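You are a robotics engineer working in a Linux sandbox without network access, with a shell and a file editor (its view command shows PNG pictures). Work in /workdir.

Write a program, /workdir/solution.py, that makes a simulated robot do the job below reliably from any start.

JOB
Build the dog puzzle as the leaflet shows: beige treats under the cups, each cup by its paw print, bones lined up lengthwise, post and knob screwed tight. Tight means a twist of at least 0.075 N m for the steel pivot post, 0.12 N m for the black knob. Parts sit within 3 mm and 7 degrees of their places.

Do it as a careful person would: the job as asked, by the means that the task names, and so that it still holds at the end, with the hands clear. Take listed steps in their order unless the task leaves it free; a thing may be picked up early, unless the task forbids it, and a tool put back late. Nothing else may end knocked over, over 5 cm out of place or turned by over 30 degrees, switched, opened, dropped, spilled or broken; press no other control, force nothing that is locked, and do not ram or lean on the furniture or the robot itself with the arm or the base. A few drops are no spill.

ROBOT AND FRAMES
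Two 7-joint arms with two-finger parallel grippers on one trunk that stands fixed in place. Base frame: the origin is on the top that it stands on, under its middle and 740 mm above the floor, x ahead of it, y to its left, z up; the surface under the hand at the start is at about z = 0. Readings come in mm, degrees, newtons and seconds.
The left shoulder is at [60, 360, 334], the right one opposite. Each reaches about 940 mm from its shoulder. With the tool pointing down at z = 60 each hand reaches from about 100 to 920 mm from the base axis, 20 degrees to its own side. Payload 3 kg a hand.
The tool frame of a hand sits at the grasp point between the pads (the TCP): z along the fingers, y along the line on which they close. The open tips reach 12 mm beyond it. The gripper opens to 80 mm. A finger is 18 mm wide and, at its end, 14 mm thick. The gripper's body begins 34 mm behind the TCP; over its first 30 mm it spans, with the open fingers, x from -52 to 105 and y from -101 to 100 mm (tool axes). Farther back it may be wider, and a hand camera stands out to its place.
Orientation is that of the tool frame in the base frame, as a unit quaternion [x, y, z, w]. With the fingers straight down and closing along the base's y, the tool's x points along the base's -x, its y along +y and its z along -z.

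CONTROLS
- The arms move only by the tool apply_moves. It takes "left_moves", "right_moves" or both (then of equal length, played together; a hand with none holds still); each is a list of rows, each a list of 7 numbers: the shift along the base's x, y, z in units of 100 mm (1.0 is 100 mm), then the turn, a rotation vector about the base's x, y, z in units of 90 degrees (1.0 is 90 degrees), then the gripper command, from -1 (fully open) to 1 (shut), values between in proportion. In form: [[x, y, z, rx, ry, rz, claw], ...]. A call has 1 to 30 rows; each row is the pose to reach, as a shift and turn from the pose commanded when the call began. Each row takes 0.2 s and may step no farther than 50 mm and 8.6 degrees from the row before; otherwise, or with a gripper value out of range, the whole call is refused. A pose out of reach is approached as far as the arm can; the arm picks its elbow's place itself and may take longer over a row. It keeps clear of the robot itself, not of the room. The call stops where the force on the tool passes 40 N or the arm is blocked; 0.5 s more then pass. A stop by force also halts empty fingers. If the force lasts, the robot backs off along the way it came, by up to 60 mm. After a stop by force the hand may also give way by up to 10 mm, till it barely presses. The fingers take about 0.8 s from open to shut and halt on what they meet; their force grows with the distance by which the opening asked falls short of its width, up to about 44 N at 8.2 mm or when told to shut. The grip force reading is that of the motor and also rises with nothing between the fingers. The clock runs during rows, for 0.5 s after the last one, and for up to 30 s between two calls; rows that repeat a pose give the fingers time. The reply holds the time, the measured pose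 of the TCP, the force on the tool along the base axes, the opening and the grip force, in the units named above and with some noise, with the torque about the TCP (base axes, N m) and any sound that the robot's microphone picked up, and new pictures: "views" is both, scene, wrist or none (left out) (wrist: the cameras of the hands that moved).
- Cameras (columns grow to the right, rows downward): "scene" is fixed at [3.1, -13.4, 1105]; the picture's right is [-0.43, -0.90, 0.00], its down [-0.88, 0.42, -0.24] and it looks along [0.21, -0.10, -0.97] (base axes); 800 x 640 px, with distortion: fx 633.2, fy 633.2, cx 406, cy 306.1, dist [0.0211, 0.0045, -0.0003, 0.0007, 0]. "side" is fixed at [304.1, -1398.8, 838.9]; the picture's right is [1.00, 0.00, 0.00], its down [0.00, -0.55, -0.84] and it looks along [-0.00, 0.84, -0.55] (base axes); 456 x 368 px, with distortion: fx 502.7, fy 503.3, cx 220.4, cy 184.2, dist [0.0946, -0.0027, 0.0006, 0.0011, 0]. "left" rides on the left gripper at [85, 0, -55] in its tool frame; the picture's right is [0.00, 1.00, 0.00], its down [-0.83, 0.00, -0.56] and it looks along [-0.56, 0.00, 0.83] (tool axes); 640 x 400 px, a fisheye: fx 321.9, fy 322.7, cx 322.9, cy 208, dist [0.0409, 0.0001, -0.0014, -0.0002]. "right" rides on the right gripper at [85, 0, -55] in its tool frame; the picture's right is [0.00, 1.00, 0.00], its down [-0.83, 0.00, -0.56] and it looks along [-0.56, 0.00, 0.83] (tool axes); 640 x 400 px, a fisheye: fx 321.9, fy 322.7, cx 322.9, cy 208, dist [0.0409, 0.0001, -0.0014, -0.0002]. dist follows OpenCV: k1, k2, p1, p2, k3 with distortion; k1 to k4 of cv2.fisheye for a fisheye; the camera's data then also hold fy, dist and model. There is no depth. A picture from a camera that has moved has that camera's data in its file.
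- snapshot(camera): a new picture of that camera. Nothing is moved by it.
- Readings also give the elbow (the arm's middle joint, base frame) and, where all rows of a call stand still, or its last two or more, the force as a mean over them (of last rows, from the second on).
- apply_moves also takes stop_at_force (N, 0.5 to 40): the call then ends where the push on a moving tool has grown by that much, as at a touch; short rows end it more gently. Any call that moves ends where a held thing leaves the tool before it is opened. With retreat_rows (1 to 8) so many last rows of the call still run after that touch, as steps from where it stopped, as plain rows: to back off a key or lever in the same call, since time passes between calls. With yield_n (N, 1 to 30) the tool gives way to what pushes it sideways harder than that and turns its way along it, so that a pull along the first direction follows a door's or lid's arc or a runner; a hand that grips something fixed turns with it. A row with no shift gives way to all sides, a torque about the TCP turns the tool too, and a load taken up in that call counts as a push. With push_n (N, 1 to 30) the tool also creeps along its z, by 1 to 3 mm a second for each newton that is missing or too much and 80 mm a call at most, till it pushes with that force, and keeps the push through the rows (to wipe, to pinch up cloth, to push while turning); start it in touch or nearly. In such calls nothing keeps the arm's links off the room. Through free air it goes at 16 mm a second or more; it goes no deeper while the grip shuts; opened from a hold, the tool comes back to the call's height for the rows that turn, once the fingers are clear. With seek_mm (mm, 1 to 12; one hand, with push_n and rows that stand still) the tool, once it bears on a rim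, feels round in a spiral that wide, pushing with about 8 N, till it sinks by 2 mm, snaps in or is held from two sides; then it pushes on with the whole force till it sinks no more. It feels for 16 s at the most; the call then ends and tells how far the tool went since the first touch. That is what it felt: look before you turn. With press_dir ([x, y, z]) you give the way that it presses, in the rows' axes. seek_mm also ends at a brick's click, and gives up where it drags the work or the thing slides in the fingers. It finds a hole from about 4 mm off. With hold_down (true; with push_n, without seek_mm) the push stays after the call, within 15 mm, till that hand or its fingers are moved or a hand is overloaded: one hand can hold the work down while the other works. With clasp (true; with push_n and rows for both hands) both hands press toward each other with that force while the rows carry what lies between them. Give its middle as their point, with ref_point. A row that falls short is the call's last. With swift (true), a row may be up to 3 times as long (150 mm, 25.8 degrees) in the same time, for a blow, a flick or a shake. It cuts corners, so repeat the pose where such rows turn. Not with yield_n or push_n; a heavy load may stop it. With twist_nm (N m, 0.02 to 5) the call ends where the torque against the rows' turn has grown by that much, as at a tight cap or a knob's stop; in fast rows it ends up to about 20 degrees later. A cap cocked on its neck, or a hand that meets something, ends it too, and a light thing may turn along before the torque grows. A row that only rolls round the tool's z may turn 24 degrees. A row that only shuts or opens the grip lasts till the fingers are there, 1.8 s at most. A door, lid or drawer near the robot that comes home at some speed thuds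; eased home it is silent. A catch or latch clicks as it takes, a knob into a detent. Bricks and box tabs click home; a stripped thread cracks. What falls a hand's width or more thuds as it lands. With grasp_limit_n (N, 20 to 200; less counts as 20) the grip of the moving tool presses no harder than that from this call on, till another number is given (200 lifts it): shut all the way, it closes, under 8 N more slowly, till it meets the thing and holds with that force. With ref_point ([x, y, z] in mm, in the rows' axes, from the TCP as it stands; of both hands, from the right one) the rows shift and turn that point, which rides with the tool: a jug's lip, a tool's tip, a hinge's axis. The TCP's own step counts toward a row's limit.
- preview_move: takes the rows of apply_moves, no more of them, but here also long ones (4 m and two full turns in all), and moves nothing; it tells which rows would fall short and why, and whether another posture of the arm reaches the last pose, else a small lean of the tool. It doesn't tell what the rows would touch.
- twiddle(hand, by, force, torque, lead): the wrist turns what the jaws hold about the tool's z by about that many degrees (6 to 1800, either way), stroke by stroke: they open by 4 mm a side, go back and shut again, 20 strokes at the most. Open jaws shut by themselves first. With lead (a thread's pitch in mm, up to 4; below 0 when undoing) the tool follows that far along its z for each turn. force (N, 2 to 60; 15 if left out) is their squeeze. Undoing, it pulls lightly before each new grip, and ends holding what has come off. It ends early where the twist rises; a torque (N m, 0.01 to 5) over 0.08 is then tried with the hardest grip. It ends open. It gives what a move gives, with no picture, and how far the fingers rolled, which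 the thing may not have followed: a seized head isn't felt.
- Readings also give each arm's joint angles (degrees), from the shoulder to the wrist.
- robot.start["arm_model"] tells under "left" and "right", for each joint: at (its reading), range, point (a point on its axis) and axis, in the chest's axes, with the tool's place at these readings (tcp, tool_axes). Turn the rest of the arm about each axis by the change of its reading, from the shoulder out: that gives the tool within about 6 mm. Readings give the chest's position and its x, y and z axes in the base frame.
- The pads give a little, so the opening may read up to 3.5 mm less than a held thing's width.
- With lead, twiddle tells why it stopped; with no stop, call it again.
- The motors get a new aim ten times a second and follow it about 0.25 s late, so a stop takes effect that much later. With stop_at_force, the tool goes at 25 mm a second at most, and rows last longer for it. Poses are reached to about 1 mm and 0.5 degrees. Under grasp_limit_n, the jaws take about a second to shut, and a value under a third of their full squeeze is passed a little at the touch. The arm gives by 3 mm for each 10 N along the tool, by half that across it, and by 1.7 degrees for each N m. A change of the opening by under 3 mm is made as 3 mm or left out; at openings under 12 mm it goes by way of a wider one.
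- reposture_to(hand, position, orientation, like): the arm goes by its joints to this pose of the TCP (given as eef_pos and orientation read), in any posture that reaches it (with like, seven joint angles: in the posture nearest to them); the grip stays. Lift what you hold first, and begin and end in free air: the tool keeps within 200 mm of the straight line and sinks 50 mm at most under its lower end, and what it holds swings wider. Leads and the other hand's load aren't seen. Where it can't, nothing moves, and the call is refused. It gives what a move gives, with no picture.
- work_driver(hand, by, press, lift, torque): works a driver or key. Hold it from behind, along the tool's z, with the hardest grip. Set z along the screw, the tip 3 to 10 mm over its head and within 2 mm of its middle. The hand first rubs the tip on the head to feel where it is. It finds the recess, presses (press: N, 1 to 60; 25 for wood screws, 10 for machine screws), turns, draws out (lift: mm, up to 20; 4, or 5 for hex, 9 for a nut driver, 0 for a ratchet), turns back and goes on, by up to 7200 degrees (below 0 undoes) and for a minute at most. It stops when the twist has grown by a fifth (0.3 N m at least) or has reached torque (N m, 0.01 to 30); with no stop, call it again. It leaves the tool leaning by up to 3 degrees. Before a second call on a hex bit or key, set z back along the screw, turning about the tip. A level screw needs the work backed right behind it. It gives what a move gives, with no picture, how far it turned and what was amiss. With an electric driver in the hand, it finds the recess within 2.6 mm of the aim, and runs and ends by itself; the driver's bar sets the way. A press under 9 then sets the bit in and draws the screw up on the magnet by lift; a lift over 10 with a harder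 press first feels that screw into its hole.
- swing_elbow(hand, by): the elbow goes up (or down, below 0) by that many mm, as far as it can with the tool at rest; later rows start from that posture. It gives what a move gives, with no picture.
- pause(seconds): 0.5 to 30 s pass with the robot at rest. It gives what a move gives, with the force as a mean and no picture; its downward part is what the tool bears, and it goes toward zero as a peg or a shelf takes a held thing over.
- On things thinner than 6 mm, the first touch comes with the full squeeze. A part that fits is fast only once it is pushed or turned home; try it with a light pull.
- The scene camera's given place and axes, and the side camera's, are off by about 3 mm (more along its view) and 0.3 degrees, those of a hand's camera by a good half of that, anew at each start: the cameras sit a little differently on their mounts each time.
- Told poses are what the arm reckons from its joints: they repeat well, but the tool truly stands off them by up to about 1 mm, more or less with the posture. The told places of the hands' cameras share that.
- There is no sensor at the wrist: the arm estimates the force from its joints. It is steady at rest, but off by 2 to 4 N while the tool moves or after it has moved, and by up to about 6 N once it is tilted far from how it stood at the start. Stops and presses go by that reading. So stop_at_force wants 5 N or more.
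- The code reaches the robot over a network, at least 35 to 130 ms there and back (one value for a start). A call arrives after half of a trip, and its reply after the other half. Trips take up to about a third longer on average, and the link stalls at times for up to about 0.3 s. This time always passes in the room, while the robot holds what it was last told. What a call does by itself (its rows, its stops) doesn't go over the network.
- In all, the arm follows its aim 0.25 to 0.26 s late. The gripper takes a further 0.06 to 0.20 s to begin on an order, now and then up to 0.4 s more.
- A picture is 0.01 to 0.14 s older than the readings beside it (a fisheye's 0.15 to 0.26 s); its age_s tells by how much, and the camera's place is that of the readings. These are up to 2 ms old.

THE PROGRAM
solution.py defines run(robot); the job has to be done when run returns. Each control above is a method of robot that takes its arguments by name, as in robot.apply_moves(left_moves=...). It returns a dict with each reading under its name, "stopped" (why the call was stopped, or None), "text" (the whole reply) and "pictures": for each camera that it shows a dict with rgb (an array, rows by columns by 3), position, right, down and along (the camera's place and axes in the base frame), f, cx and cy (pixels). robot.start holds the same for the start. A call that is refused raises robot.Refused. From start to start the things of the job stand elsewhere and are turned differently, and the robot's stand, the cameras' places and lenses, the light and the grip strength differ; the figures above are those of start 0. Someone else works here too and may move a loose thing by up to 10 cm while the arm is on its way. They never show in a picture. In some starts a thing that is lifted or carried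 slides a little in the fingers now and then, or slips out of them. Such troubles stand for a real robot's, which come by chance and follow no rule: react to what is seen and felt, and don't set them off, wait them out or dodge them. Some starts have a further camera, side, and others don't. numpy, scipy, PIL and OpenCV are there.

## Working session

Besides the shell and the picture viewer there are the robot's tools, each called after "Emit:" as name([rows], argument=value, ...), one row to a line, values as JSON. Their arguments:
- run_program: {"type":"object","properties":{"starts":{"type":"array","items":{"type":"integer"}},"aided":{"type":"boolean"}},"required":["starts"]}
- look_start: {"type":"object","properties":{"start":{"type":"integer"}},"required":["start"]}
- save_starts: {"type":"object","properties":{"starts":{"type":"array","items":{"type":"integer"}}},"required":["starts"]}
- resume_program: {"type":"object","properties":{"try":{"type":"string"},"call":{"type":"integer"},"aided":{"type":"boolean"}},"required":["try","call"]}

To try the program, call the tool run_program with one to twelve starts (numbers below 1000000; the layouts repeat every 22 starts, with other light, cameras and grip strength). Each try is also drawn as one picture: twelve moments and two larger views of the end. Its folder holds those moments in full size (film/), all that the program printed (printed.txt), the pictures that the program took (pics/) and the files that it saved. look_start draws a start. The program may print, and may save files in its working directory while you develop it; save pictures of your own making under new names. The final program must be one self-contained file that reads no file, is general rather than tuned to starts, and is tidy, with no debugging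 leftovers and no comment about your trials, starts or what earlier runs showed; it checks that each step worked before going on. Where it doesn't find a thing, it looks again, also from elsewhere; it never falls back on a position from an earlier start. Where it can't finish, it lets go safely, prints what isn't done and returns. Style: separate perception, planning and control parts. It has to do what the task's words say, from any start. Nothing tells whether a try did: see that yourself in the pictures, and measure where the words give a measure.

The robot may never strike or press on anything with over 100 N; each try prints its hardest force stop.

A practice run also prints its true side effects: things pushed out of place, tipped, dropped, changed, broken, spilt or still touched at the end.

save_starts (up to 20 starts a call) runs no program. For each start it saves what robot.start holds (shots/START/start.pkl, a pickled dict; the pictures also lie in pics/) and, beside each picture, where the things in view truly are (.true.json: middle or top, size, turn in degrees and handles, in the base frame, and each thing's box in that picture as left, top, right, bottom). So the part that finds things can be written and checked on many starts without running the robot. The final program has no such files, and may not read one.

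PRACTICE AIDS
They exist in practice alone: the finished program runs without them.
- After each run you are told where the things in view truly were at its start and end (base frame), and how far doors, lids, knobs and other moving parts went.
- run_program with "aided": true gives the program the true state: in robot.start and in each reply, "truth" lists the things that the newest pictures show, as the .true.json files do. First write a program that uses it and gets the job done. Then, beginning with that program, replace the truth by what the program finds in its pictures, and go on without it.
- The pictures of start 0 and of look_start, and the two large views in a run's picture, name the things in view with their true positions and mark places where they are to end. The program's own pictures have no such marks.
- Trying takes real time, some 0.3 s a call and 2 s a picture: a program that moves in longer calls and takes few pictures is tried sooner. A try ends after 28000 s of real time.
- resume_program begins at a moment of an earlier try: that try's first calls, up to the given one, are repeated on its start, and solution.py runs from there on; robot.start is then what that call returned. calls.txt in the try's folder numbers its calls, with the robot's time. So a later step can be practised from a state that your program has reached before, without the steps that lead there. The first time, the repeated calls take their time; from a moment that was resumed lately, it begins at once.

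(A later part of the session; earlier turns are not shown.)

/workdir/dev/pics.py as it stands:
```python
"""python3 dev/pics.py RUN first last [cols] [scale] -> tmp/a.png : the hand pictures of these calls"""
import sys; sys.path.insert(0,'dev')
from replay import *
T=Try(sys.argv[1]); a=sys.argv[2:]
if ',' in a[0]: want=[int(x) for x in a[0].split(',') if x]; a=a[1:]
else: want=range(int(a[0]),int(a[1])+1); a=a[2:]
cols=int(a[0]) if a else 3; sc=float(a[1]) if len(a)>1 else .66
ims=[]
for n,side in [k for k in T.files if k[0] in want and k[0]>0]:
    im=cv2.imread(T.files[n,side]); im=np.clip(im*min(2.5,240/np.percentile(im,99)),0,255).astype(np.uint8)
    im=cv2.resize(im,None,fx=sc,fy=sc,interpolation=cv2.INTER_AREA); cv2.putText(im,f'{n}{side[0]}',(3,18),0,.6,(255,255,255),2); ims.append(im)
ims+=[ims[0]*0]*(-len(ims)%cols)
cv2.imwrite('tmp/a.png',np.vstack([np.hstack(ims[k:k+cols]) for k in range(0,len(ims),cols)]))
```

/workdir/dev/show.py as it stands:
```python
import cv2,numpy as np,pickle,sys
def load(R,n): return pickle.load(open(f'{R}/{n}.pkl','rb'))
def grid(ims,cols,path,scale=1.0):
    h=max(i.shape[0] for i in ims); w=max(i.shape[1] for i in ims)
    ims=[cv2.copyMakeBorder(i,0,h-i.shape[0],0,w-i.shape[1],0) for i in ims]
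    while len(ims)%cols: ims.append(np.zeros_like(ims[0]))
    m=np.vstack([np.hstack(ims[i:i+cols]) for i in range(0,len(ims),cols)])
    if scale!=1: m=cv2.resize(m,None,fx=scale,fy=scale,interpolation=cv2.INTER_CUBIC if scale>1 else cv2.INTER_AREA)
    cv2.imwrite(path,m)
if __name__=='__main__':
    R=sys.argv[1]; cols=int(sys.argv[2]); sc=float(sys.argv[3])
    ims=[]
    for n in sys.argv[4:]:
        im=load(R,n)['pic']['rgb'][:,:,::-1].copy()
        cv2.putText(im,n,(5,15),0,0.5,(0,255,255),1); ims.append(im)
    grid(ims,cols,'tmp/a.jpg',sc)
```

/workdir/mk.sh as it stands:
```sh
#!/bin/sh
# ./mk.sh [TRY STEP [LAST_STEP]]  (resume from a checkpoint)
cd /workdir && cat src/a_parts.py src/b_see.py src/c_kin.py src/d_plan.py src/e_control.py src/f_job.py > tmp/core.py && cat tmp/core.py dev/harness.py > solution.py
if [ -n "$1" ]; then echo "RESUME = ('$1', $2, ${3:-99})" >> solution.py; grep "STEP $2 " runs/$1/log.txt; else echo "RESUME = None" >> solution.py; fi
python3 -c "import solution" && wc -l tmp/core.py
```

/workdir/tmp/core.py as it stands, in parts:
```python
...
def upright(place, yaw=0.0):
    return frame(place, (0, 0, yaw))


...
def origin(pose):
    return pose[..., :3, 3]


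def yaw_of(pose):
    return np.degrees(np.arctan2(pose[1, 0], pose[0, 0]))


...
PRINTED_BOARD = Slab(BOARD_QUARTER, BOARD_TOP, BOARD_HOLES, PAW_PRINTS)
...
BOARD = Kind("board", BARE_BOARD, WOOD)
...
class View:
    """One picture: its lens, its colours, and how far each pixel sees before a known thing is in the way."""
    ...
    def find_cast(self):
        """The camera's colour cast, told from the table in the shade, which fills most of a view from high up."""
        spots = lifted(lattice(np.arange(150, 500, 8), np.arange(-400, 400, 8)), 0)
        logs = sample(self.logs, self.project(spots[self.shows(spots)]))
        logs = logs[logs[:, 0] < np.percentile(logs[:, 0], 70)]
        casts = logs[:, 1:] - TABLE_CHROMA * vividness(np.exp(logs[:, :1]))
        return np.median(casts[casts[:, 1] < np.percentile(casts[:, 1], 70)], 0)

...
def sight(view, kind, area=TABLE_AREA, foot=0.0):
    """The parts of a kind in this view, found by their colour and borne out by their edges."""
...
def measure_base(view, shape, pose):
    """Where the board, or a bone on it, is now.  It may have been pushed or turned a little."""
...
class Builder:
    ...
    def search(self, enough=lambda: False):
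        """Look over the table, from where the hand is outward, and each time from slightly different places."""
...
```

```bash
cd /workdir && python3 - <<'E'
import cv2, numpy as np
names=['021_right','029_right','031_right','038_right','040_right','049_right','052_right','055_right','057_right']
ims=[]
for n in names:
    im=cv2.imread(f'runs/088_start1099/pics/{n}.png'); im=np.clip(im*min(2.5,240/np.percentile(im,99)),0,255).astype(np.uint8)
    im=cv2.resize(im,None,fx=.66,fy=.66,interpolation=cv2.INTER_AREA); cv2.putText(im,n,(3,18),0,.6,(255,255,255),2); ims.append(im)
cv2.imwrite('tmp/a.png',np.vstack([np.hstack(ims[k:k+3]) for k in range(0,9,3)]))
E
cat dev/replay.py; ls runs/088_start1099/pics | grep -E "^0(2|3|4)" | tr '\n' ' '
```

```text
"""Offline access to a try: rec(R)[n] = (name, kwargs, reply) of call n; view(R,n,side) builds a View."""
import sys,glob,pickle,os,re; sys.path.insert(0,'/workdir/dev'); sys.path.insert(0,'/workdir')
import numpy as np, cv2
src=open('/workdir/tmp/core.py').read()
def note(*a): print(*[np.round(v,2) if isinstance(v,(np.ndarray,float)) else v for v in a])
exec(src)
from show import grid
np.set_printoptions(precision=2,suppress=True,linewidth=190)
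class Try:
    def __init__(s,R):
        s.R=glob.glob(f'/workdir/runs/{R}*')[0]; s.rec=pickle.load(open(s.R+'/rec.pkl','rb')); s.log=open(s.R+'/log.txt').read().split('\n')
        s.files={}; cnt={}
        fs={c:sorted(glob.glob(f'{s.R}/pics/*_{c}.png'),key=lambda f:int(os.path.basename(f).split('_')[0])) for c in('left','right','scene','side')}
        for n,(name,kw,rep) in enumerate(s.rec):
            if isinstance(rep,dict):
                for c in rep.get('pictures',{}):
                    k=cnt.get(c,0); cnt[c]=k+1
                    if k<len(fs[c]): s.files[n,c]=fs[c][k]
        s.mount={}; s.cast={}
        for l in s.log:
            m=re.search(r'calib (\w+) \[([^\]]*)\]',l)
            if m: s.mount[m[1]]=np.array(m[2].split(),float)
    def reply(s,n):
        rep=dict(s.rec[n][2]); rep['pictures']={c:dict(p,rgb=cv2.imread(s.files[n,c])[:,:,::-1].copy()) for c,p in rep.get('pictures',{}).items()}
        return rep
    def robot(s):
        class Rb: start=s.rec[0][2]; Refused=KeyError
        return Rb
    def body(s,n):
        b=Body(s.robot()); b.readings=s.reply(n)
        for a in b.arms: a.aim=a.pose; a.mount=s.mount.get(a.side,NO_MOUNT_ERROR)
        return b
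    def arm(s,n,side=None):
        b=s.body(n); side=side or [c for c in b.readings['pictures'] if c in('left','right')][0]
        a=b.arms[side=='right']
        if side not in s.cast and s.rec[1][0]=='skipped': s.cast[side]=pickle.load(open(s.R+'/check.pkl','rb'))[0]['arms'][side=='right']['cast']
        if side not in s.cast:
            k=min(k for k,c in s.files if c==side and k>0); a0=s.body(k).arms[side=='right']; s.cast[side]=a0.last_view().cast
        a.cast=s.cast[side]; return a
    def view(s,n,side=None):
        a=s.arm(n,side); v=a.last_view(); v.rgb=a.body.readings['pictures'][a.side]['rgb']; return v
    def truth(s,n,name=''):
        return [t for t in s.rec[n][2].get('truth',[]) if name in t['name']]
    def calls(s,pat): return [int(l.split()[0][1:]) for l in s.log if re.search(pat,l) and l.startswith('#')]
def crop(v,pts,size=400,m=12,marks=None,mask=False):
    uv=v.project(pts); uv=np.clip(uv,0,(639,399))
    lo=np.maximum(uv.min(0).astype(int)-m,0); hi=uv.max(0).astype(int)+m
    S=size/max(hi-lo); rgb=v.rgb.astype(np.float32)
    if mask: rgb=rgb*(0.6+0.4*(v.clear==FAR)[...,None])
    im=cv2.resize(rgb[lo[1]:hi[1],lo[0]:hi[0],::-1],None,fx=S,fy=S,interpolation=cv2.INTER_CUBIC)
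    im=np.clip(im*min(3,235/np.percentile(im,99.5)),0,255).astype(np.uint8)
    for k,mk in enumerate(marks or []):
        for p in (v.project(mk)-lo+.5)*S-.5: cv2.circle(im,(int(round(p[0])),int(round(p[1]))),1,[(255,0,255),(0,255,0),(255,255,0)][k],-1)
    return im
def edges_of(v,shape,pose): return carry(pose,v.visible_edges(shape,pose)[0][:,:3])
def full(v,mask=True): return (v.rgb[:,:,::-1]*((0.55+0.45*(v.clear==FAR)[...,None]) if mask else 1)).astype(np.uint8)
021_right.json 021_right.png 023_right.json 023_right.png 026_right.json 026_right.png 029_right.json 029_right.png 031_right.json 031_right.png 038_right.json 038_right.png 040_right.json 040_right.png 043_right.json 043_right.png 049_right.json 049_right.png 
```

View /workdir/tmp/a.png

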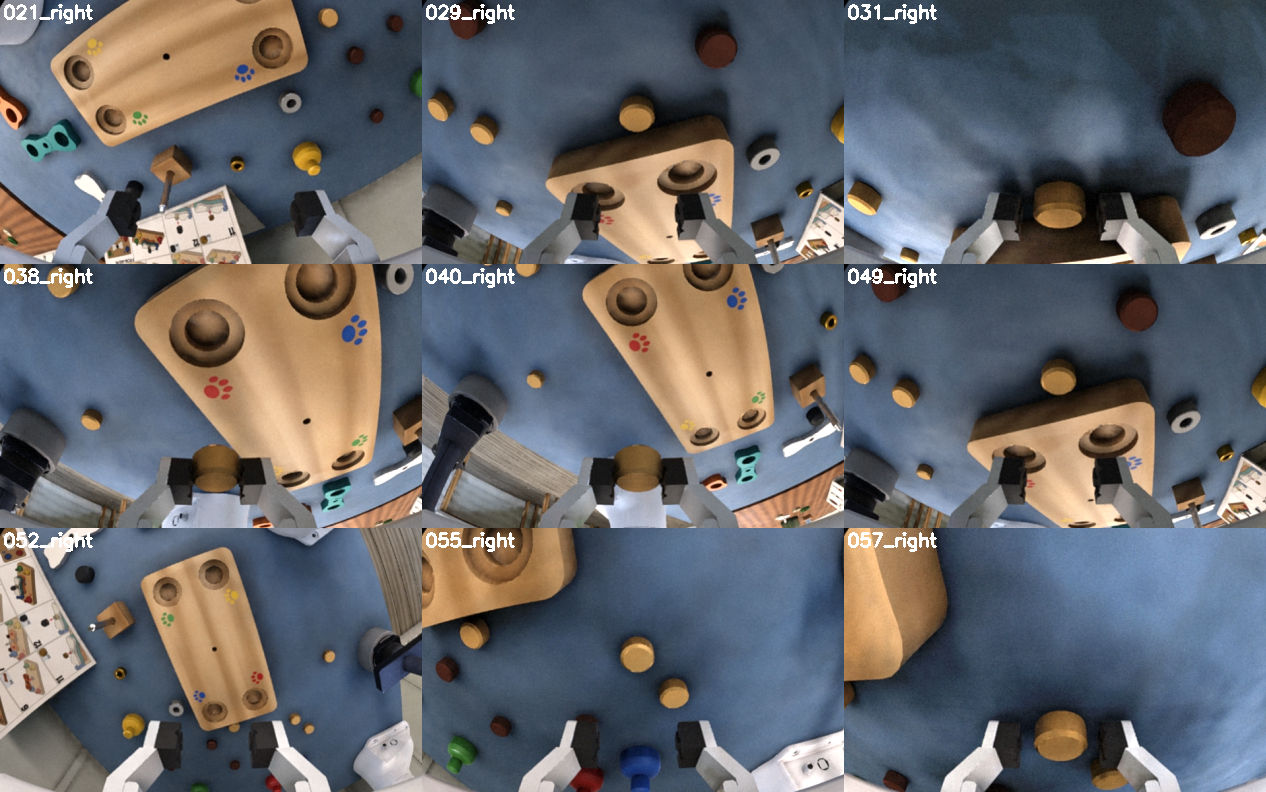

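```bash
cd /workdir && cat src/a_parts.py | sed -n '1,323p' | grep -v '^\s*$' | sed -n '95,260p'; cat runs/088_start1099/pics/052_right.json; grep calib runs/089_start1099/log.txt
```

```text
        axis = np.arange(-np.ceil(self.radius / step), np.ceil(self.radius / step) + 1) * step
        cells = lattice(axis, axis)
        depth = self.depth(cells)
        for middle, radius in holes:
            depth = np.minimum(depth, length(cells - middle) - radius)
        outward = traced(outline, 0)[:, [4, 3]] * (1, -1)
        self.face = cells[depth > 1]
        self.halo = np.vstack([outline + gap * outward for gap in (4, 7)])[::1 + len(outline) // 50]
    def depth(self, points):
        """How far inside the outline these points lie; below 0 outside."""
        loop = self.outline.astype(np.float32)
        return np.array([cv2.pointPolygonTest(loop, (float(x), float(y)), True) for x, y in points[:, :2]])
class Turned(Shape):
    """A solid of revolution: (radius, z) from its foot up, the bore in its top and the socket in its foot."""
    def __init__(self, profile, bore=0.0, socket=0.0):
        self.profile = np.array(profile, float)
        radii, heights = self.profile.T
        super().__init__(circle(radii.max()), heights[-1], [((0, 0), bore)] if bore else [], 0)
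        self.bore, self.socket, self.level = bore, socket, heights[radii == radii.max()].mean()
        self.rims = np.vstack([traced(circle(r, 40), z) for r, z in self.profile]
                              + [traced(circle(r, 24), z) for r, z in ((bore, self.height), (socket, 0)) if r])
        levels = np.union1d(heights, np.arange(0, self.height, 8.0))
        self.skin = np.vstack([lifted(circle(self.radius_at(z), 16), z) for z in levels])
        self.rings = np.array([lifted(circle(r, 24), z) for r, z in self.profile])
    def radius_at(self, z):
        return np.interp(z, self.profile[:, 1], self.profile[:, 0], left=0, right=0)
    def edges(self, eye):
        """Points and directions of the rims and flanks that show from this place."""
        lines = [self.rims]
        bearing, distance = np.arctan2(eye[1], eye[0]), length(eye[:2]) + 1e-6
        for (r0, z0), (r1, z1) in zip(self.profile[:-1], self.profile[1:]):
            graze = (r0 + (r1 - r0) / (z1 - z0) * (eye[2] - z0)) / distance
            if abs(graze) < 1:
                count = max(2, int((z1 - z0) / 3))
                share = (np.arange(count)[:, None] + 0.5) / count
                for angle in (bearing - np.arccos(graze), bearing + np.arccos(graze)):
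                    low, high = (np.array([r * np.cos(angle), r * np.sin(angle), z]) for r, z in ((r0, z0), (r1, z1)))
                    lines.append(np.c_[low + share * (high - low), np.tile(unit(high - low), (count, 1))])
        lines = np.vstack(lines)
        sight = lines[:, None, :3] + unit(eye - lines[:, :3])[:, None] * np.arange(0.5, 50, 0.8)[:, None]
        return lines[~(length(sight[..., :2]) < self.radius_at(sight[..., 2]) - 0.15).any(1)]
class Toppled(Shape):
    """A solid of revolution that has tipped over toward -x, and how far up its axis the fingers take it."""
    def __init__(self, solid, tilt, held_at):
        tipped = frame(turn=(0, -tilt, 0))
        low, high = (extreme(carry(tipped, solid.skin), 0) for extreme in (np.min, np.max))
        self.solid, self.tilt, self.held_at = solid, tilt, held_at
        self.inner = shifted(tipped, (-(low[0] + high[0]) / 2, 0, -low[2]))
        self.skin, self.rings = carry(self.inner, solid.skin), carry(self.inner, solid.rings)
        self.level, self.handle, self.bore = (high[2] - low[2]) / 2, carry(self.inner, held_at * UP)[0], solid.socket
        outline = evened(cv2.convexHull(np.float32(self.skin[:, :2]))[:, 0], 3.0)
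        super().__init__(outline, high[2] - low[2], [], 360 if tilt < 180 else 0)
    def edges(self, eye):
        return placed_lines(self.inner, self.solid.edges(carry(inverse(self.inner), eye)))
class Slab(Shape):
    """A flat part: a quarter of its outline, its thickness, and the holes and prints on its top."""
    def __init__(self, quarter, height, holes=(), prints=(), period=180):
        super().__init__(evened(mirrored(quarter), max(3.0, np.max(quarter) / 24)), height, holes, period)
        self.level = height
        self.foot = traced(self.outline, 0)
        self.rings = np.array([lifted(self.outline, z) for z in (0, height)])
        loops = [self.outline, *(circle(radius, 32, middle) for middle, radius in holes), *prints]
        self.top = np.vstack([traced(loop, height) for loop in loops])
        cells = lattice(*(np.arange(-size // 10, size // 10 + 1) * 10 for size in self.outline.max(0)))
        self.skin = np.vstack([lifted(self.outline[::2], z) for z in (0, height / 2)]
                              + [lifted(self.outline, height), lifted(cells[self.depth(cells) > 3], height)])
    def edges(self, eye):
        outward = self.foot[:, [4, 3]] * (1, -1)
        facing = (unit(eye - self.foot[:, :3])[:, :2] * outward).sum(1) > 0.2
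        return np.vstack([self.top, self.foot[facing][::3]])
@dataclass(frozen=True)
class Tint:
    """The ranges of a surface's hue, saturation and brightness; the last is counted from the table's."""
    hue: tuple                  # None for a shade of grey
    saturation: tuple
    light: tuple = (-3, 3)
    pale: bool = False          # whether sunlight bleaches it to white
@dataclass(frozen=True, eq=False)
class Kind:
    """A sort of part: its looks, how many there are, and how it is held."""
    name: str
    shape: Shape
    tint: Tint
    count: int = 1
    grip_width: float = 0.0     # between the pads
    tip_height: float = 0.0     # of the finger tips over the part's foot
    brittle: bool = False       # whether a full grip breaks it
    standing: "Kind" = None     # what a toppled part is when it has been stood up
    def toppled(self, tilt, held_at):
        return replace(self, shape=Toppled(self.shape, tilt, held_at), tip_height=2.0, standing=self)
BOARD_TOP = 30.0
WELLS = lattice((-122, 122), (-42, 42))
PAWS = lattice((-78, 78), (-58, 58))
PAW_PAD = np.array([0, -5.2])
PAW_TOES = ((-10.2, 2.2), (-3.8, 7.5), (3.8, 7.5), (10.2, 2.2))
PAW_PRINTS = ([oval(paw + PAW_PAD, 6.9, 5.7, 16) for paw in PAWS]
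              + [oval(paw + toe, 2.6, 3.6, 8) for paw in PAWS for toe in PAW_TOES])
POCKETS = np.array([(-51.0, 0.0), (51.0, 0.0)])
BOARD_QUARTER = [(162, 0), *(circle(14, 24, (148, 68))[:7]), (0, 82)]
BOARD_HOLES = [((0, 0), 4.0), *((well, 25.5) for well in WELLS)]
BONE_QUARTER = [(72.5, 0), (75, 12), (75.5, 19), (74, 23), (70, 26), (62, 28.5), (52, 29), (20, 17), (0, 17)]
BONE_BORE = ((0, 0), 6.5)
LOBE, LOBE_WIDTH = 57.0, 55.0       # where a bone is widest
WALL_WIDTHS = {0: 11.0, 42: 19.0, -42: 19.0, 90: 16.0, -90: 16.0}       # of a pocket's wall, by the bearing from its middle
WALL_INSIDE, WALL_TIP_HEIGHT = 13.2, 9.0
BARE_BOARD = Slab(BOARD_QUARTER, BOARD_TOP, BOARD_HOLES)
PRINTED_BOARD = Slab(BOARD_QUARTER, BOARD_TOP, BOARD_HOLES, PAW_PRINTS)
TREAT = Turned([(10.9, 0), (12.4, 1.7), (12.4, 12.3), (10.2, 14.5)])
CUP = Turned([(25, 0), (25, 15.8), (22, 24.2), (11, 31.7), (11, 48), (8, 51.3)])
TREAT_BONE = Slab(BONE_QUARTER, 20, [BONE_BORE, *((pocket, 16.0) for pocket in POCKETS)])
WOOD = Tint((57, 77), (0.15, 0.8), (-0.7, 3), True)
BOARD = Kind("board", BARE_BOARD, WOOD)
BLOCK = Kind("post's block", Slab([(25, 0), (25, 25), (0, 25)], 34.5, period=90), WOOD)
POST = Kind("post", Turned([(4, 0), (4, 11.9), (6, 13.6), (6, 98.2), (4, 99.8), (4, 108.3)]), WOOD, 1, 12, 67)
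BEIGE = Kind("beige treat", TREAT, Tint((62, 83), (0.25, 0.9), (-0.45, 3), True), 4, 25, 4, brittle=True)
BROWN = Kind("brown treat", TREAT, Tint((34, 57), (0.25, 0.75), (-1.9, 0.4)), 4, 25, 4, brittle=True)
CUPS = (Kind("red cup", CUP, Tint((23, 41), (0.64, 2.5)), 1, 22, 33),
        Kind("yellow cup", CUP, Tint((73, 90), (0.64, 2.5)), 1, 22, 33),
        Kind("green cup", CUP, Tint((120, 160), (0.28, 1.5)), 1, 22, 33),
        Kind("blue cup", CUP, Tint((232, 256), (0.52, 2.0)), 1, 22, 33))
SPACER = Kind("spacer", Turned([(16, 0), (16, 14)], 6.3, 6.3), Tint(None, (-1, 0.18), (-0.6, 3), True), 1, 32, 3)
COLLAR = Kind("collar", Turned([(12, 0), (12, 14)], 6.3, 6.3), Tint((62, 92), (0.33, 1.6), (-2.2, 2)), 1, 24, 3)
KNOB = Kind("knob", Turned([(16.6, 0), (16.6, 21.3), (11.7, 29)], 0, 4.5), Tint(None, (-1, 0.2), (-2.5, 0.1)), 1, 33, 4)
ORANGE = Kind("orange bone", TREAT_BONE, Tint((50, 78), (0.5, 1.6), (-0.7, 3), True), 1, 34, 5)
TEAL = Kind("teal bone", TREAT_BONE, Tint((195, 220), (0.2, 1.5), (-0.7, 3)), 1, 34, 8)
WHITE = Kind("white bone", Slab(BONE_QUARTER, 14, [BONE_BORE]), Tint(None, (-1, 0.25), (0.3, 3), True), 1, 34, 3)
LOOSE_KINDS = (ORANGE, TEAL, WHITE, BLOCK, *CUPS, BEIGE, BROWN, SPACER, COLLAR, KNOB)
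TOPPLED = {**{cup: [cup.toppled(115, 41)] for cup in CUPS},
           **{kind: [kind.toppled(90, 7)] for kind in (BEIGE, BROWN, SPACER, COLLAR)},
           KNOB: [KNOB.toppled(tilt, 12) for tilt in (90, 127, 180)]}
POST_IN_BLOCK = 6.2     # the height of its lower end
POST_TOP = 126.5        # when it is screwed in
THREAD_PITCH = 1.25
@dataclass(eq=False)
class Part:
    """One part, where it was last seen, and how convincingly."""
    kind: Kind
    pose: np.ndarray
    score: float = 1.0
    @property
    def skin(self):
        return carry(self.pose, self.kind.shape.skin)
    @property
    def askew(self):
        return self.pose[2, 2] < 0.9999
{"position": [270.7, -268.3, 394.8], "right": [-0.8662, 0.4996, -0.0017], "down": [0.4711, 0.818, 0.3302], "along": [0.1663, 0.2853, -0.9439], "f": 321.9, "cx": 322.9, "cy": 208.0, "fy": 322.7, "dist": [0.0409, 0.0001, -0.0014, -0.0002], "model": "fisheye", "age_s": 0.217}#12 t26 calib left [-1.2 -0.1 4.0 -0.1 0.0 0.1] 0.99 [304.5 -211.5 0.0] -99.81
#20 t42 calib right [-0.9 -0.2 0.8 -0.1 -0.0 0.0] 0.98 [304.3 -210.2 0.0] -99.73
```

```bash
cd /workdir && cat > dev/t_board.py <<'E'
import sys; sys.path.insert(0,'dev')
from replay import *
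import json
def load(run,name,mount,cast=None):
    p=json.load(open(f'runs/{run}/pics/{name}.json')); p['rgb']=cv2.imread(f'runs/{run}/pics/{name}.png')[:,:,::-1].copy()
    v=View(p,mount,cast); v.rgb=p['rgb']
    if cast is None: v.cast=v.find_cast()
    return v
if __name__=='__main__':
    R='088_start1099'; m=np.array([-0.9,-0.2,0.8,-0.1,0,0])
    cast=load(R,'002_right',m).cast
    old=upright((304.3,-210.2,0),-99.73)
    for n in ['029_right','038_right','040_right','052_right','068_right','080_right','082_right']:
        v=load(R,n,m,cast)
        print(n,[(origin(p.pose),round(yaw_of(p.pose),1),round(p.score,2)) for p in sight(v,BOARD)])
        for g in (old,upright((319,-182,0),-101)):
            f=measure_base(v,PRINTED_BOARD,g); print('   ',origin(f.pose),round(yaw_of(f.pose),1),round(f.support,2),round(f.shown,2))
E
python3 dev/t_board.py
```

```text
029_right []
    [ 313.99 -214.86    0.52] -100.3 0.24 0.82
    [ 319.5  -182.71    0.04] -100.5 0.61 0.93
038_right [(array([ 319.26, -183.06,    0.  ]), np.float64(79.5), np.float64(0.66))]
    [ 313.15 -215.78    0.1 ] -100.5 0.25 0.99
    [ 319.17 -183.13   -0.19] -100.5 0.86 0.94
040_right [(array([ 319.32, -183.46,    0.  ]), np.float64(79.4), np.float64(0.6))]
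    [ 312.51 -219.72    0.86] -100.6 0.26 0.98
    [ 319.37 -182.78    0.36] -100.5 0.94 0.92
052_right [(array([ 319.02, -183.58,    0.  ]), np.float64(79.5), np.float64(0.89))]
    [ 314.19 -209.12    1.43] -100.5 0.26 1.0
    [ 318.98 -183.65    0.26] -100.5 0.98 1.0
068_right []
    [ 297.13 -205.99    0.02] -99.1 0.27 0.06
    [ 318.6  -182.67   -0.01] -100.4 0.91 0.11
080_right []
    [ 302.16 -209.88    0.49] -99.4 0.29 0.15
    [ 319.01 -183.08   -0.25] -100.5 0.98 0.28
082_right []
    [ 311.96 -214.82    1.38] -99.9 0.35 0.09
    [ 318.85 -182.97   -0.34] -100.5 0.97 0.18
```

```bash
cd /workdir && ./mk.sh && echo "_STATE['to'] = 0" >> solution.py && head -3 runs/088_start1099/calls.txt
```

```text
2295 tmp/core.py
1 1.2 s apply_moves
2 3.4 s apply_moves
3 5.2 s apply_moves
```

Emit:
resume_program(try="088_start1099", call=1)

```text
start 1099: the program ran to its end; ended at 166 s after 77 calls; force stops 0; side effects: none; picture: runs/090_start1099/film.png
truly, at the start (base frame, mm): puzzle board middle [303.0, -211.0, 15.0], turned -100.0 degrees; beige dog treat middle [121.0, -50.0, 8.0], turned -70.0 degrees; red hiding cup middle [362.0, 225.0, 26.0], turned 112.0 degrees; beige dog treat middle [243.0, 52.0, 8.0], turned -114.0 degrees; blue hiding cup middle [278.0, 200.0, 26.0], turned 109.0 degrees; beige dog treat middle [370.0, -6.0, 8.0], turned -98.0 degrees; yellow hiding cup middle [568.0, -120.0, 26.0], turned -97.0 degrees; beige dog treat middle [222.0, 98.0, 8.0], turned -82.0 degrees; green hiding cup middle [554.0, 146.0, 26.0], turned -76.0 degrees; orange treat bone middle [132.0, -530.0, 11.0], turned 5.0 degrees; brown dog treat middle [439.0, 15.0, 8.0], turned -114.0 degrees; brown dog treat middle [315.0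, 121.0, 8.0], turned 168.0 degrees; teal treat bone middle [276.0, -510.0, 11.0], turned -108.0 degrees; brown dog treat middle [567.0, 30.0, 8.0], turned -27.0 degrees; brown dog treat middle [424.0, 104.0, 8.0], turned 52.0 degrees; white cover bone middle [447.0, -526.0, 8.0], turned -1.0 degrees
truly, at the end (base frame, mm): puzzle board middle [317.0, -185.0, 15.0], turned -100.0 degrees; beige dog treat middle [121.0, -50.0, 8.0], turned -70.0 degrees; red hiding cup middle [362.0, 225.0, 26.0], turned 112.0 degrees; beige dog treat middle [243.0, 52.0, 8.0], turned -114.0 degrees; blue hiding cup middle [278.0, 200.0, 26.0], turned 109.0 degrees; beige dog treat middle [283.0, -83.0, 38.0], turned 131.0 degrees; yellow hiding cup middle [568.0, -120.0, 26.0], turned -97.0 degrees; beige dog treat middle [222.0, 98.0, 8.0], turned -82.0 degrees; green hiding cup middle [554.0, 146.0, 26.0], turned -76.0 degrees; orange treat bone middle [132.0, -530.0, 11.0], turned 5.0 degrees; brown dog treat middle [439.0, 15.0, 8.0], turned -114.0 degrees; brown dog treat middle [315.0, 121.0, 8.0], turned 168.0 degrees; teal treat bone middle [276.0, -510.0, 11.0], turned -108.0 degrees; brown dog treat middle [567.0, 30.0, 8.0], turned -27.0 degrees; brown dog treat middle [424.0, 104.0, 8.0], turned 52.0 degrees; white cover bone middle [447.0, -526.0, 8.0], turned -1.0 degrees
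the left hand was held up on its way down
the board isn't where it was
the left hand was held up on its way down
no hand can get to the place of the beige treat
the board isn't where it was
no hand can get to the place of the beige treat
the board isn't where it was
no hand can get to the place of the beige treat
no hand can get to the place of the beige treat
Not done: beige treat, beige treat, beige treat, beige treat, red cup, blue cup, yellow cup, green cup, post, spacer, orange bone, brown treat, brown treat, teal bone, brown treat, brown treat, white bone, collar, knob
no hand can get to the place of the beige treat
no hand can get to the place of the beige treat
no hand can get to the place of the beige treat
no hand can get to the place of the beige treat
no hand can get to the place of the beige treat
no hand can get to the place of the beige treat
```

```bash
cd /workdir && cut -c1-250 runs/090_start1099/log.txt; grep -l "board isn't where it was" runs/*/printed.txt; python3 dev/pics.py 090_start1099 20 70 4 .5
```

```text
#12 t26 calib left [-1.2 -0.1 4.1 -0.1 0.0 0.1] 0.99 [304.5 -211.6 0.0] -99.81
#20 t43 calib right [-1.0 -0.2 0.7 -0.2 0.0 -0.0] 0.97 [304.5 -210.4 0.0] -99.74
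#20 t43 STEP 0 beige treat
#20 t43 plan beige treat [371.8 -4.4 0.0] left 4.85 -75.00 Grip(width=25, pitch=0, offset=0.0, side=0.0, skew=0.0, tip=0.0, higher=0.0, wall=False) [50.4 29.7 0.1 134.9 -0.3 15.5 -24.3] -84.74 direct
#24 t68 seen [371.8 -6.5 0.0] 0.63 2.14 False
#26 t72 PRINT the left hand was held up on its way down
#29 t76 plan beige treat [371.9 -6.6 0.0] left 2.04 -90.00 Grip(width=25, pitch=0, offset=0.0, side=0.0, skew=0.0, tip=0.0, higher=0.0, wall=False) [51.0 29.7 0.1 135.1 -0.5 15.4 -38.4] -99.74 direct
#31 t80 seen [371.5 -6.6 0.0] 0.63 0.39 False
#33 t85 bottom [371.5 -5.9 1.1] 0.97 1.00 [0.7 0.1 14.9]
#34 t88 grip 23.00 6.70
#38 t92 held [0.6 -0.4 -0.1] [0.2 0.3 0.0] 0.93 0.71 23.00
#38 t92 base board [9.7 2.9 0.4] -0.71 0.26 0.63
#38 t92 PRINT the board isn't where it was
#43 t102 held [-0.5 -0.2 -0.8] [0.1 0.0 0.0] 0.92 0.74 23.00
#44 t105 PRINT the left hand was held up on its way down
#44 t105 PRINT no hand can get to the place of the beige treat
#48 t112 held [-0.2 -0.0 0.2] [0.0 -0.1 0.0] 0.93 0.73 23.00
#48 t112 base board [9.7 5.1 -0.2] -0.71 0.37 0.31
#48 t112 PRINT the board isn't where it was
#50 t114 PRINT no hand can get to the place of the beige treat
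#52 t118 held [0.0 -0.0 -0.1] [-0.0 -0.0 0.0] 0.91 0.73 23.00
#52 t118 base board [9.6 0.4 0.5] -0.70 0.32 0.32
#52 t118 PRINT the board isn't where it was
#54 t121 PRINT no hand can get to the place of the beige treat
#54 t121 PRINT no hand can get to the place of the beige treat
#56 t124 PRINT Not done: beige treat, beige treat, beige treat, beige treat, red cup, blue cup, yellow cup, green cup, post, spacer, orange bone, brown treat, brown treat, teal bone, brown treat, brown treat, white bone, collar, knob
#56 t124 PRINT no hand can get to the place of the beige treat
#58 t127 PRINT no hand can get to the place of the beige treat
#60 t129 PRINT no hand can get to the place of the beige treat
#62 t132 PRINT no hand can get to the place of the beige treat
#64 t135 PRINT no hand can get to the place of the beige treat
#66 t138 PRINT no hand can get to the place of the beige treat
#77 t166 END real 162.07 cpu 30.28
runs/024_start12/printed.txt
runs/030_start125/printed.txt
runs/033_start131/printed.txt
runs/066_start1033/printed.txt
runs/088_start1099/printed.txt
runs/090_start1099/printed.txt
```

View /workdir/tmp/a.png

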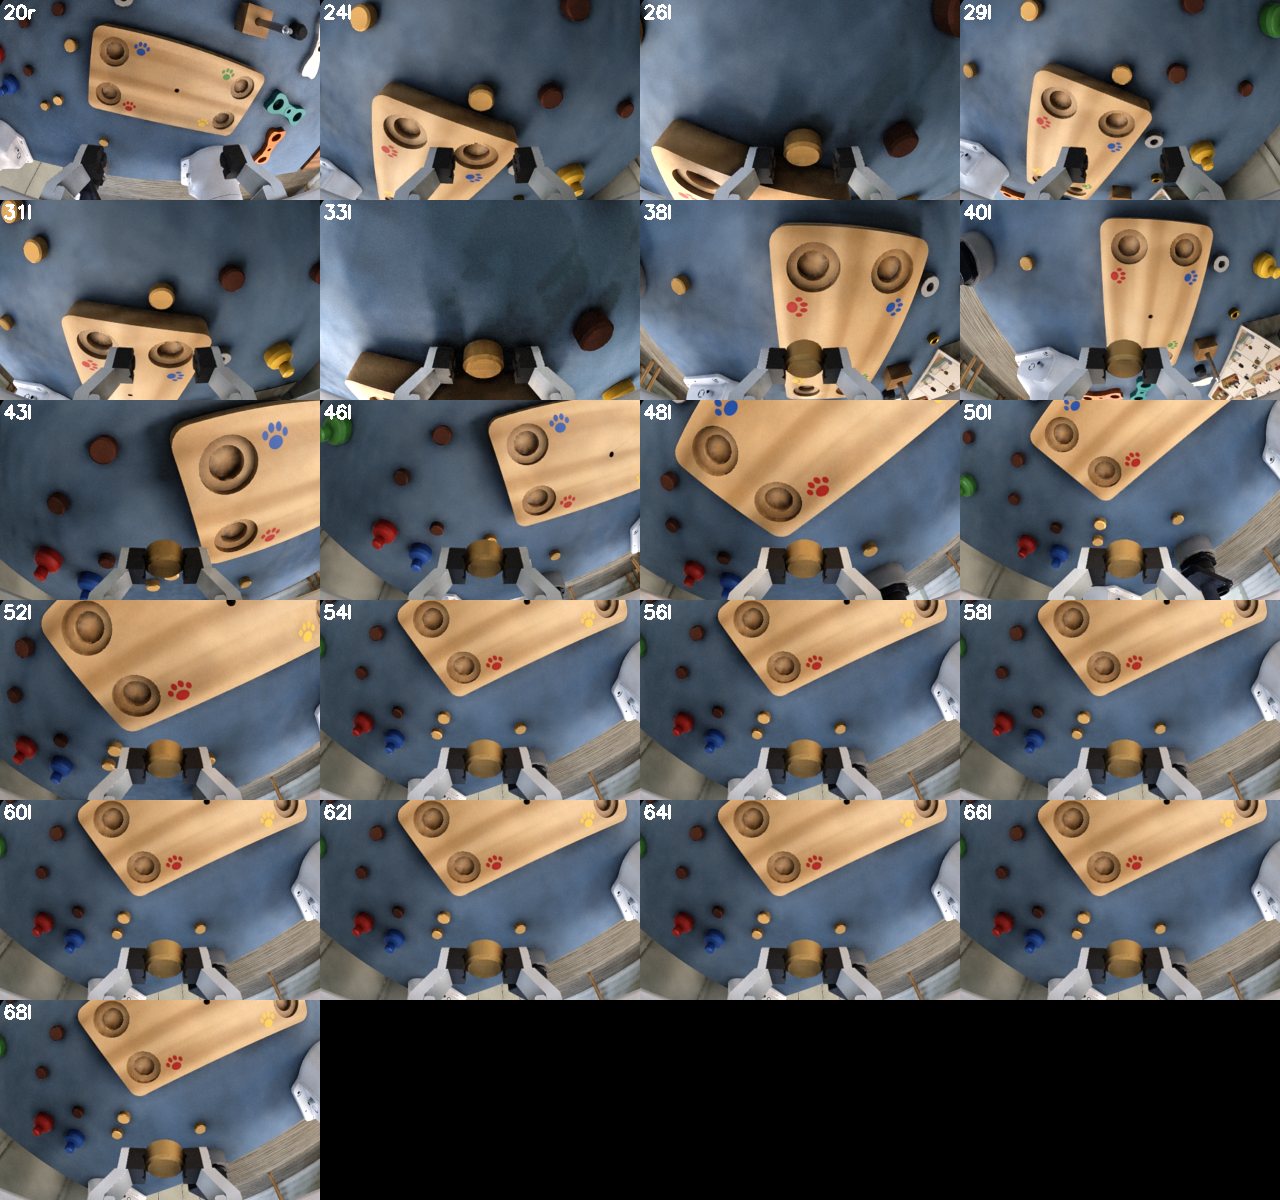

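```bash
cd /workdir && python3 - <<'E'
import glob,re
rows=[]
for f in sorted(glob.glob('runs/*/log.txt')):
    L=open(f).read().split('\n'); step='';tg=None;board=None
    for l in L:
        m=re.match(r'#(\d+) t(\d+) (.*)',l)
        if not m: continue
        if m[3].startswith('STEP'): step=m[3][5:]
        if m[3].startswith('grip'): tg=int(m[2])
        if m[3].startswith('calib'):
            b=re.findall(r'\[([^\]]*)\]',m[3]); 
            if len(b)>1: board=[float(x) for x in b[1].split()]
        if m[3].startswith('SLIP') and tg and board:
            p=[float(x) for x in re.findall(r'\[([^\]]*)\]',m[3])[0].split()]
            rows.append((f.split('/')[1],step,int(m[2])-tg,round(p[0]-board[0]),round(p[1]-board[1]),round(p[2])))
print(len(rows))
from collections import Counter
print(Counter(r[1].split(' ',1)[1] for r in rows)); print(sorted(Counter(r[2] for r in rows).items()))
for r in rows:
    if abs(r[3])<110 and abs(r[4])<190 or r[2]>6: print(r)
s=[float(re.search(r'\] ([\d.]+) \[',l)[1]) for f in glob.glob('runs/0[5-9]*/log.txt') for l in open(f) if ' calib ' in l and l.count('[')>1]
print(len(s),sorted(s)[:12])
E
grep -B6 -A14 "board isn't" runs/066_start1033/log.txt | cut -c1-200
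```

```text
62
#20 t44 plan beige treat [369.1 -6.7 0.0] right 2.80 -120.00 Grip(width=25, pitch=8, offset=0.0, side=0.0, skew=0.0, tip=0.0, wall=False) [48.4 15.8 0.6 137.7 -3.0 34.4 -188.4] -129.69 direct
#22 t58 seen [371.5 -6.3 0.0] 0.65 2.48 False
#24 t63 bottom [371.8 -6.1 0.5] 1.00 1.00 [2.1 -0.3 16.6]
#25 t65 grip 22.40 17.40
#29 t70 held [0.4 -0.1 -0.4] [-0.1 0.0 -0.0] 0.85 0.69 22.40
#29 t70 base board [2.6 1.4 2.3] 0.63 0.19 0.88
#29 t70 PRINT the board isn't where it was
#33 t76 held [-0.1 -0.1 -0.0] [0.1 0.1 -0.0] 0.92 0.69 22.40
#35 t81 lower True -0.01 [-0.3 0.8 -0.0] [-0.9 1.7 1.0]
#40 t91 base board [-0.0 -0.0 -0.1] -0.01 0.94 0.91
#40 t91 plan beige treat [369.3 -5.8 0.0] left 3.19 -120.00 Grip(width=25, pitch=0, offset=0.0, side=0.0, skew=0.0, tip=0.0, wall=False) [49.8 15.2 -0.0 141.3 0.1 23.5 -70.4] -144.63 direct
#44 t101 seen [369.9 -6.4 0.0] 0.63 0.80 False
#46 t106 bottom [370.0 -6.2 0.1] 0.96 1.00 [0.2 -0.0 16.2]
#47 t107 grip 22.40 17.40
#51 t112 held [0.8 -0.1 0.3] [0.0 0.4 0.0] 0.84 0.72 22.40
#51 t112 base board [0.5 -0.2 0.7] 0.06 0.97 0.94
#54 t117 lower False -0.14 [0.6 -0.5 -0.1] [-1.0 -0.7 -0.4]
#57 t121 base board [-0.2 0.3 0.4] -0.01 0.96 0.88
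#57 t121 rest beige treat [1.6 0.8 2.3] 0.00 0.80 1.00
#57 t121 STEP 1 beige treat
#57 t121 plan beige treat [243.1 51.0 0.0] left 2.65 -105.00 Grip(width=25, pitch=0, offset=0.0, side=0.0, skew=0.0, tip=0.0, wall=False) [61.1 1.7 -1.7 163.3 0.3 15.0 -46.0] -69.58 directTraceback (most recent call last):
  File "<stdin>", line 18, in <module>
    self.update(iterable, **kwds)
    ~~~~~~~~~~~^^^^^^^^^^^^^^^^^^
    _count_elements(self, iterable)
    ~~~~~~~~~~~~~~~^^^^^^^^^^^^^^^^
  File "<stdin>", line 18, in <genexpr>
IndexError: list index out of range
```

```bash
cd /workdir && cat > dev/slips.py <<'E'
import glob,re
rows=[]
for f in sorted(glob.glob('runs/*/log.txt')):
    L=open(f).read().split('\n'); step='? ?';tg=None;board=None
    for l in L:
        m=re.match(r'#(\d+) t(\d+) (.*)',l)
        if not m: continue
        if m[3].startswith('STEP'): step=m[3][5:]
        if m[3].startswith('grip'): tg=int(m[2])
        if m[3].startswith('calib'):
            b=re.findall(r'\[([^\]]*)\]',m[3]); 
            if len(b)>1: board=[float(x) for x in b[1].split()]
        if m[3].startswith('SLIP') and tg and board:
            p=[float(x) for x in re.findall(r'\[([^\]]*)\]',m[3])[0].split()]
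            rows.append((f.split('/')[1],step,int(m[2])-tg,round(p[0]-board[0]),round(p[1]-board[1]),round(p[2])))
print(len(rows))
from collections import Counter
print(Counter(r[1].split(' ',1)[-1] for r in rows)); print(sorted(Counter(r[2] for r in rows).items()))
for r in rows:
    if abs(r[3])<110 and abs(r[4])<190 or r[2]>6: print(r)
s=[float(re.search(r'\] ([\d.]+) \[',l)[1]) for f in glob.glob('runs/0[5-9]*/log.txt') for l in open(f) if ' calib ' in l and l.count('[')>1]
print(len(s),sorted(s)[:12])
E
python3 dev/slips.py; for r in 024_start12 030_start125 033_start131; do grep -B2 -A1 "board isn't" runs/$r/log.txt | cut -c1-150 | head -5; done; python3 - <<'E'
import glob,re,numpy as np
v=[]
for f in glob.glob('/workdir/runs/0[5-8]*/log.txt'):
    for l in open(f):
        m=re.search(r'base (board|orange bone|teal bone) \[([^\]]*)\] (\S+) (\S+) (\S+)',l)
        if m: v.append((m[1]=='board',np.hypot(*map(float,m[2].split()[:2])),abs(float(m[3])),float(m[4]),float(m[5])))
v=np.array(v)
for b in (1,0):
    w=v[v[:,0]==b]; print(len(w)); print(np.percentile(w[:,1:],[0,0.2,1,5,50,95,99,99.8,100],axis=0).round(2))
E
```

```text
62
Counter({'orange bone': 10, 'blue cup': 8, 'green cup': 6, 'red cup': 6, 'white bone': 6, 'collar': 6, 'knob': 5, 'teal bone': 5, 'spacer': 4, 'yellow cup': 3, 'beige treat': 2, '?': 1})
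[(1, 8), (2, 21), (3, 15), (4, 12), (5, 3), (6, 1), (7, 1), (20, 1)]
('045_start276', '3 beige treat', 20, 166, 92, 122)
('051_start331', '6 yellow cup', 7, -52, -82, 156)
('054_start1008', '18 knob', 4, 93, -38, 172)
('069_start1046', '17 collar', 5, 106, 37, 183)
272 [0.83, 0.84, 0.87, 0.87, 0.87, 0.87, 0.88, 0.88, 0.89, 0.89, 0.89, 0.89]
#190 t406 held [0.4 0.5 -0.4] [-0.2 -0.3 0.0] 0.88 0.68 20.70
#190 t406 base board [3.0 -0.2 0.3] -1.39 0.13 0.29
#190 t406 PRINT the board isn't where it was
#194 t412 held [0.2 0.0 -0.2] [0.1 -0.1 0.0] 0.88 0.69 20.70
#194 t412 base board [2.6 0.2 0.3] -1.37 0.13 0.29
#179 t469 base board [0.1 1.0 0.2] -13.97 0.13 0.72
#179 t469 base board [1.3 -0.3 0.5] 13.97 0.13 0.68
#179 t469 PRINT the board isn't where it was
#184 t477 base board [-0.2 0.1 1.1] -0.02 0.93 0.70
#247 t559 held [0.4 -0.2 -0.2] [0.1 -0.4 -0.8] 0.88 0.55 34.20
#247 t559 base board [12.9 0.6 1.0] 0.39 0.42 0.24
#247 t559 PRINT the board isn't where it was
#253 t570 held [-0.5 -0.0 0.2] [0.0 -0.3 0.7] 0.90 0.54 33.80
--
3793
[[0.   0.   0.19 0.02]
 [0.   0.   0.8  0.07]
 [0.   0.   0.85 0.1 ]
 [0.1  0.   0.91 0.17]
 [0.36 0.03 0.98 0.51]
 [1.39 0.22 1.   0.85]
 [1.91 0.39 1.   0.92]
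 [2.83 0.63 1.   1.  ]
 [4.39 1.43 1.   1.  ]]
988
[[0.   0.   0.62 0.47]
 [0.   0.   0.66 0.48]
 [0.1  0.   0.7  0.49]
 [0.22 0.01 0.77 0.58]
 [0.81 0.06 0.88 0.68]
 [1.76 0.28 0.94 0.86]
 [2.27 0.43 0.95 0.88]
 [2.78 0.58 0.97 0.88]
 [3.   0.66 0.98 0.9 ]]
```

```bash
cd /workdir && cp -r src tmp/src_v19 && cat dev/ed.py && sed -n '1,95p' src/a_parts.py && cat dev/scen_drop.py
```

```text
def edit(p,*pairs):
    s=open(p).read()
    for a,b in pairs:
        assert s.count(a)==1,(p,a,s.count(a))
        s=s.replace(a,b)
    open(p,'w').write(s)
def span(p,a,b):
    s=open(p).read(); i=s.index(a); return s[i:s.index(b,i)]
"""Build the dog puzzle of the leaflet with a two-armed robot.

The file has five parts: geometry and the catalogue of parts, perception,
planning, control, and the job itself.  Lengths are in mm, angles in degrees,
and a pose is a 4 x 4 matrix in the robot's base frame.
"""
import contextlib
import copy
import itertools
from dataclasses import dataclass, replace

import cv2
import numpy as np
from scipy.spatial.transform import Rotation

# =============================================================================
# Geometry and the catalogue of parts
# =============================================================================

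UP = np.array([0.0, 0.0, 1.0])


def frame(place=(0, 0, 0), turn=(0, 0, 0)):
    """The pose with this origin and this rotation vector."""
    pose = np.eye(4)
    pose[:3, :3] = Rotation.from_rotvec(np.asarray(turn, float), degrees=True).as_matrix()
    pose[:3, 3] = place
    return pose


def upright(place, yaw=0.0):
    return frame(place, (0, 0, yaw))


def shifted(pose, by):
    """The pose moved along the base's axes."""
    return frame(by) @ pose


def carry(pose, points):
    """Points given in the axes of a pose, in the axes that the pose is given in."""
    return np.asarray(points, float) @ pose[:3, :3].T + pose[:3, 3]


def raised(pose, by):
    return shifted(pose, by * UP)


def inverse(pose):
    return np.linalg.inv(pose)


def origin(pose):
    return pose[..., :3, 3]


def yaw_of(pose):
    return np.degrees(np.arctan2(pose[1, 0], pose[0, 0]))


def motion(pose, other):
    """The shift and the rotation vector, in the base's axes, that lead from one pose to the other."""
    return origin(other) - origin(pose), Rotation.from_matrix(other[:3, :3] @ pose[:3, :3].T).as_rotvec(degrees=True)


def between(pose, other, share):
    shift, turn = motion(pose, other)
    return frame(origin(pose) + share * shift, share * turn) @ frame(-origin(pose)) @ pose


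def stepped(start, poses, step, turn):
    """The way from the start through the poses, in steps of at most this many mm and degrees."""
    way = []
    for pose in poses:
        shift, twist = motion(start, pose)
        count = int(np.ceil(max(length(shift) / step, length(twist) / turn, 0.1)))
        way += [between(start, pose, (k + 1) / count) for k in range(count)]
        start = pose
    return way


def wrapped(angle, period=360.0):
    return (angle + period / 2) % period - period / 2


def length(vectors):
    return np.linalg.norm(vectors, axis=-1)


def unit(vectors):
    return vectors / (length(vectors)[..., None] + 1e-12)


def apart(pose, other):
    """The level distance between two poses."""

# dev scenario: drop the part of the resumed step near or over the board, and fetch it again
_rng = np.random.default_rng(SEED)
_NAMES = {'white bone': 'white', 'orange bone': 'orange', 'teal bone': 'teal'}
def _true(self, kind):
    for _, _, r in _REC[::-1]:
        t = [t for t in (r.get('truth') or [] if isinstance(r, dict) else []) if _NAMES.get(kind.name, kind.name.split()[0]) in t['name']]
        if t: return t[0]['centre'], t[0]['yaw'], t[0]['tilt']
def _drop(self, seat):
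    load = self.load; arm = load.arm; board = self.world.board.pose
    rim = carry(board, lifted(BARE_BOARD.outline, 0))
    for _ in range(40):
        j = _rng.integers(len(rim)); n = np.cross(unit(rim[(j + 1) % len(rim)] - rim[j - 1]), UP)
        place = rim[j] + n * _rng.uniform(*OUT) + UP * _rng.uniform(125, 160)
        tool = tool_pose(place, heading(arm.aim) + _rng.uniform(-90, 90), pitch_of(arm.aim) * 0.5)
        tool = tool @ frame(turn=(0, 0, 0))
        post = arm.kinematics.solve(tool[None])
        if place[0] < 190 or arm.kinematics.leeway(post, tool[None])[0] < 8 or min(length(place[:2] - a.kinematics.shoulder[:2]) for a in self.arms) < 260: continue
        if self.planner.obstacles().room([tool], 80, load.part)[0] < 8: continue
        with contextlib.suppress(Setback):
            self.travel(arm, tool, post[0]); break
    note('SCEN drop', carry(inverse(board), origin(arm.pose)), wrapped(heading(arm.pose) - yaw_of(board), 180))
    arm.set_fingers(arm.width + 14); self.body.call('pause', seconds=1)
    raise Dropped('dropped on purpose')
def _build(self):
    self.persist(self.survey)
    seat = leaflet_steps(self.cups)[RESUME[1]]
    for k in range(TIMES):
        try: self.persist(lambda attempt: self.fetch(seat))
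        except Setback: note('SCEN FAILED', _true(self, seat.kind)); break
        note('SCEN held')
        if k == TIMES - 1: self.fit = lambda seat: _fit(self, seat); self.fit(seat); break
        with self.watching(): _drop(self, seat)
        with self.watching(): self.recover(self.setback)
        note('SCEN true', _true(self, seat.kind), 'est', [(carry(p.pose, p.kind.shape.height / 2 * UP).round().tolist(), round(yaw_of(p.pose)), round(tilt_of(p.pose)), getattr(p.kind.shape, 'tilt', 0), round(float(p.score), 2)) for p in self.world.best(seat.kind)])
    self.withdraw()
Builder.build = _build
```

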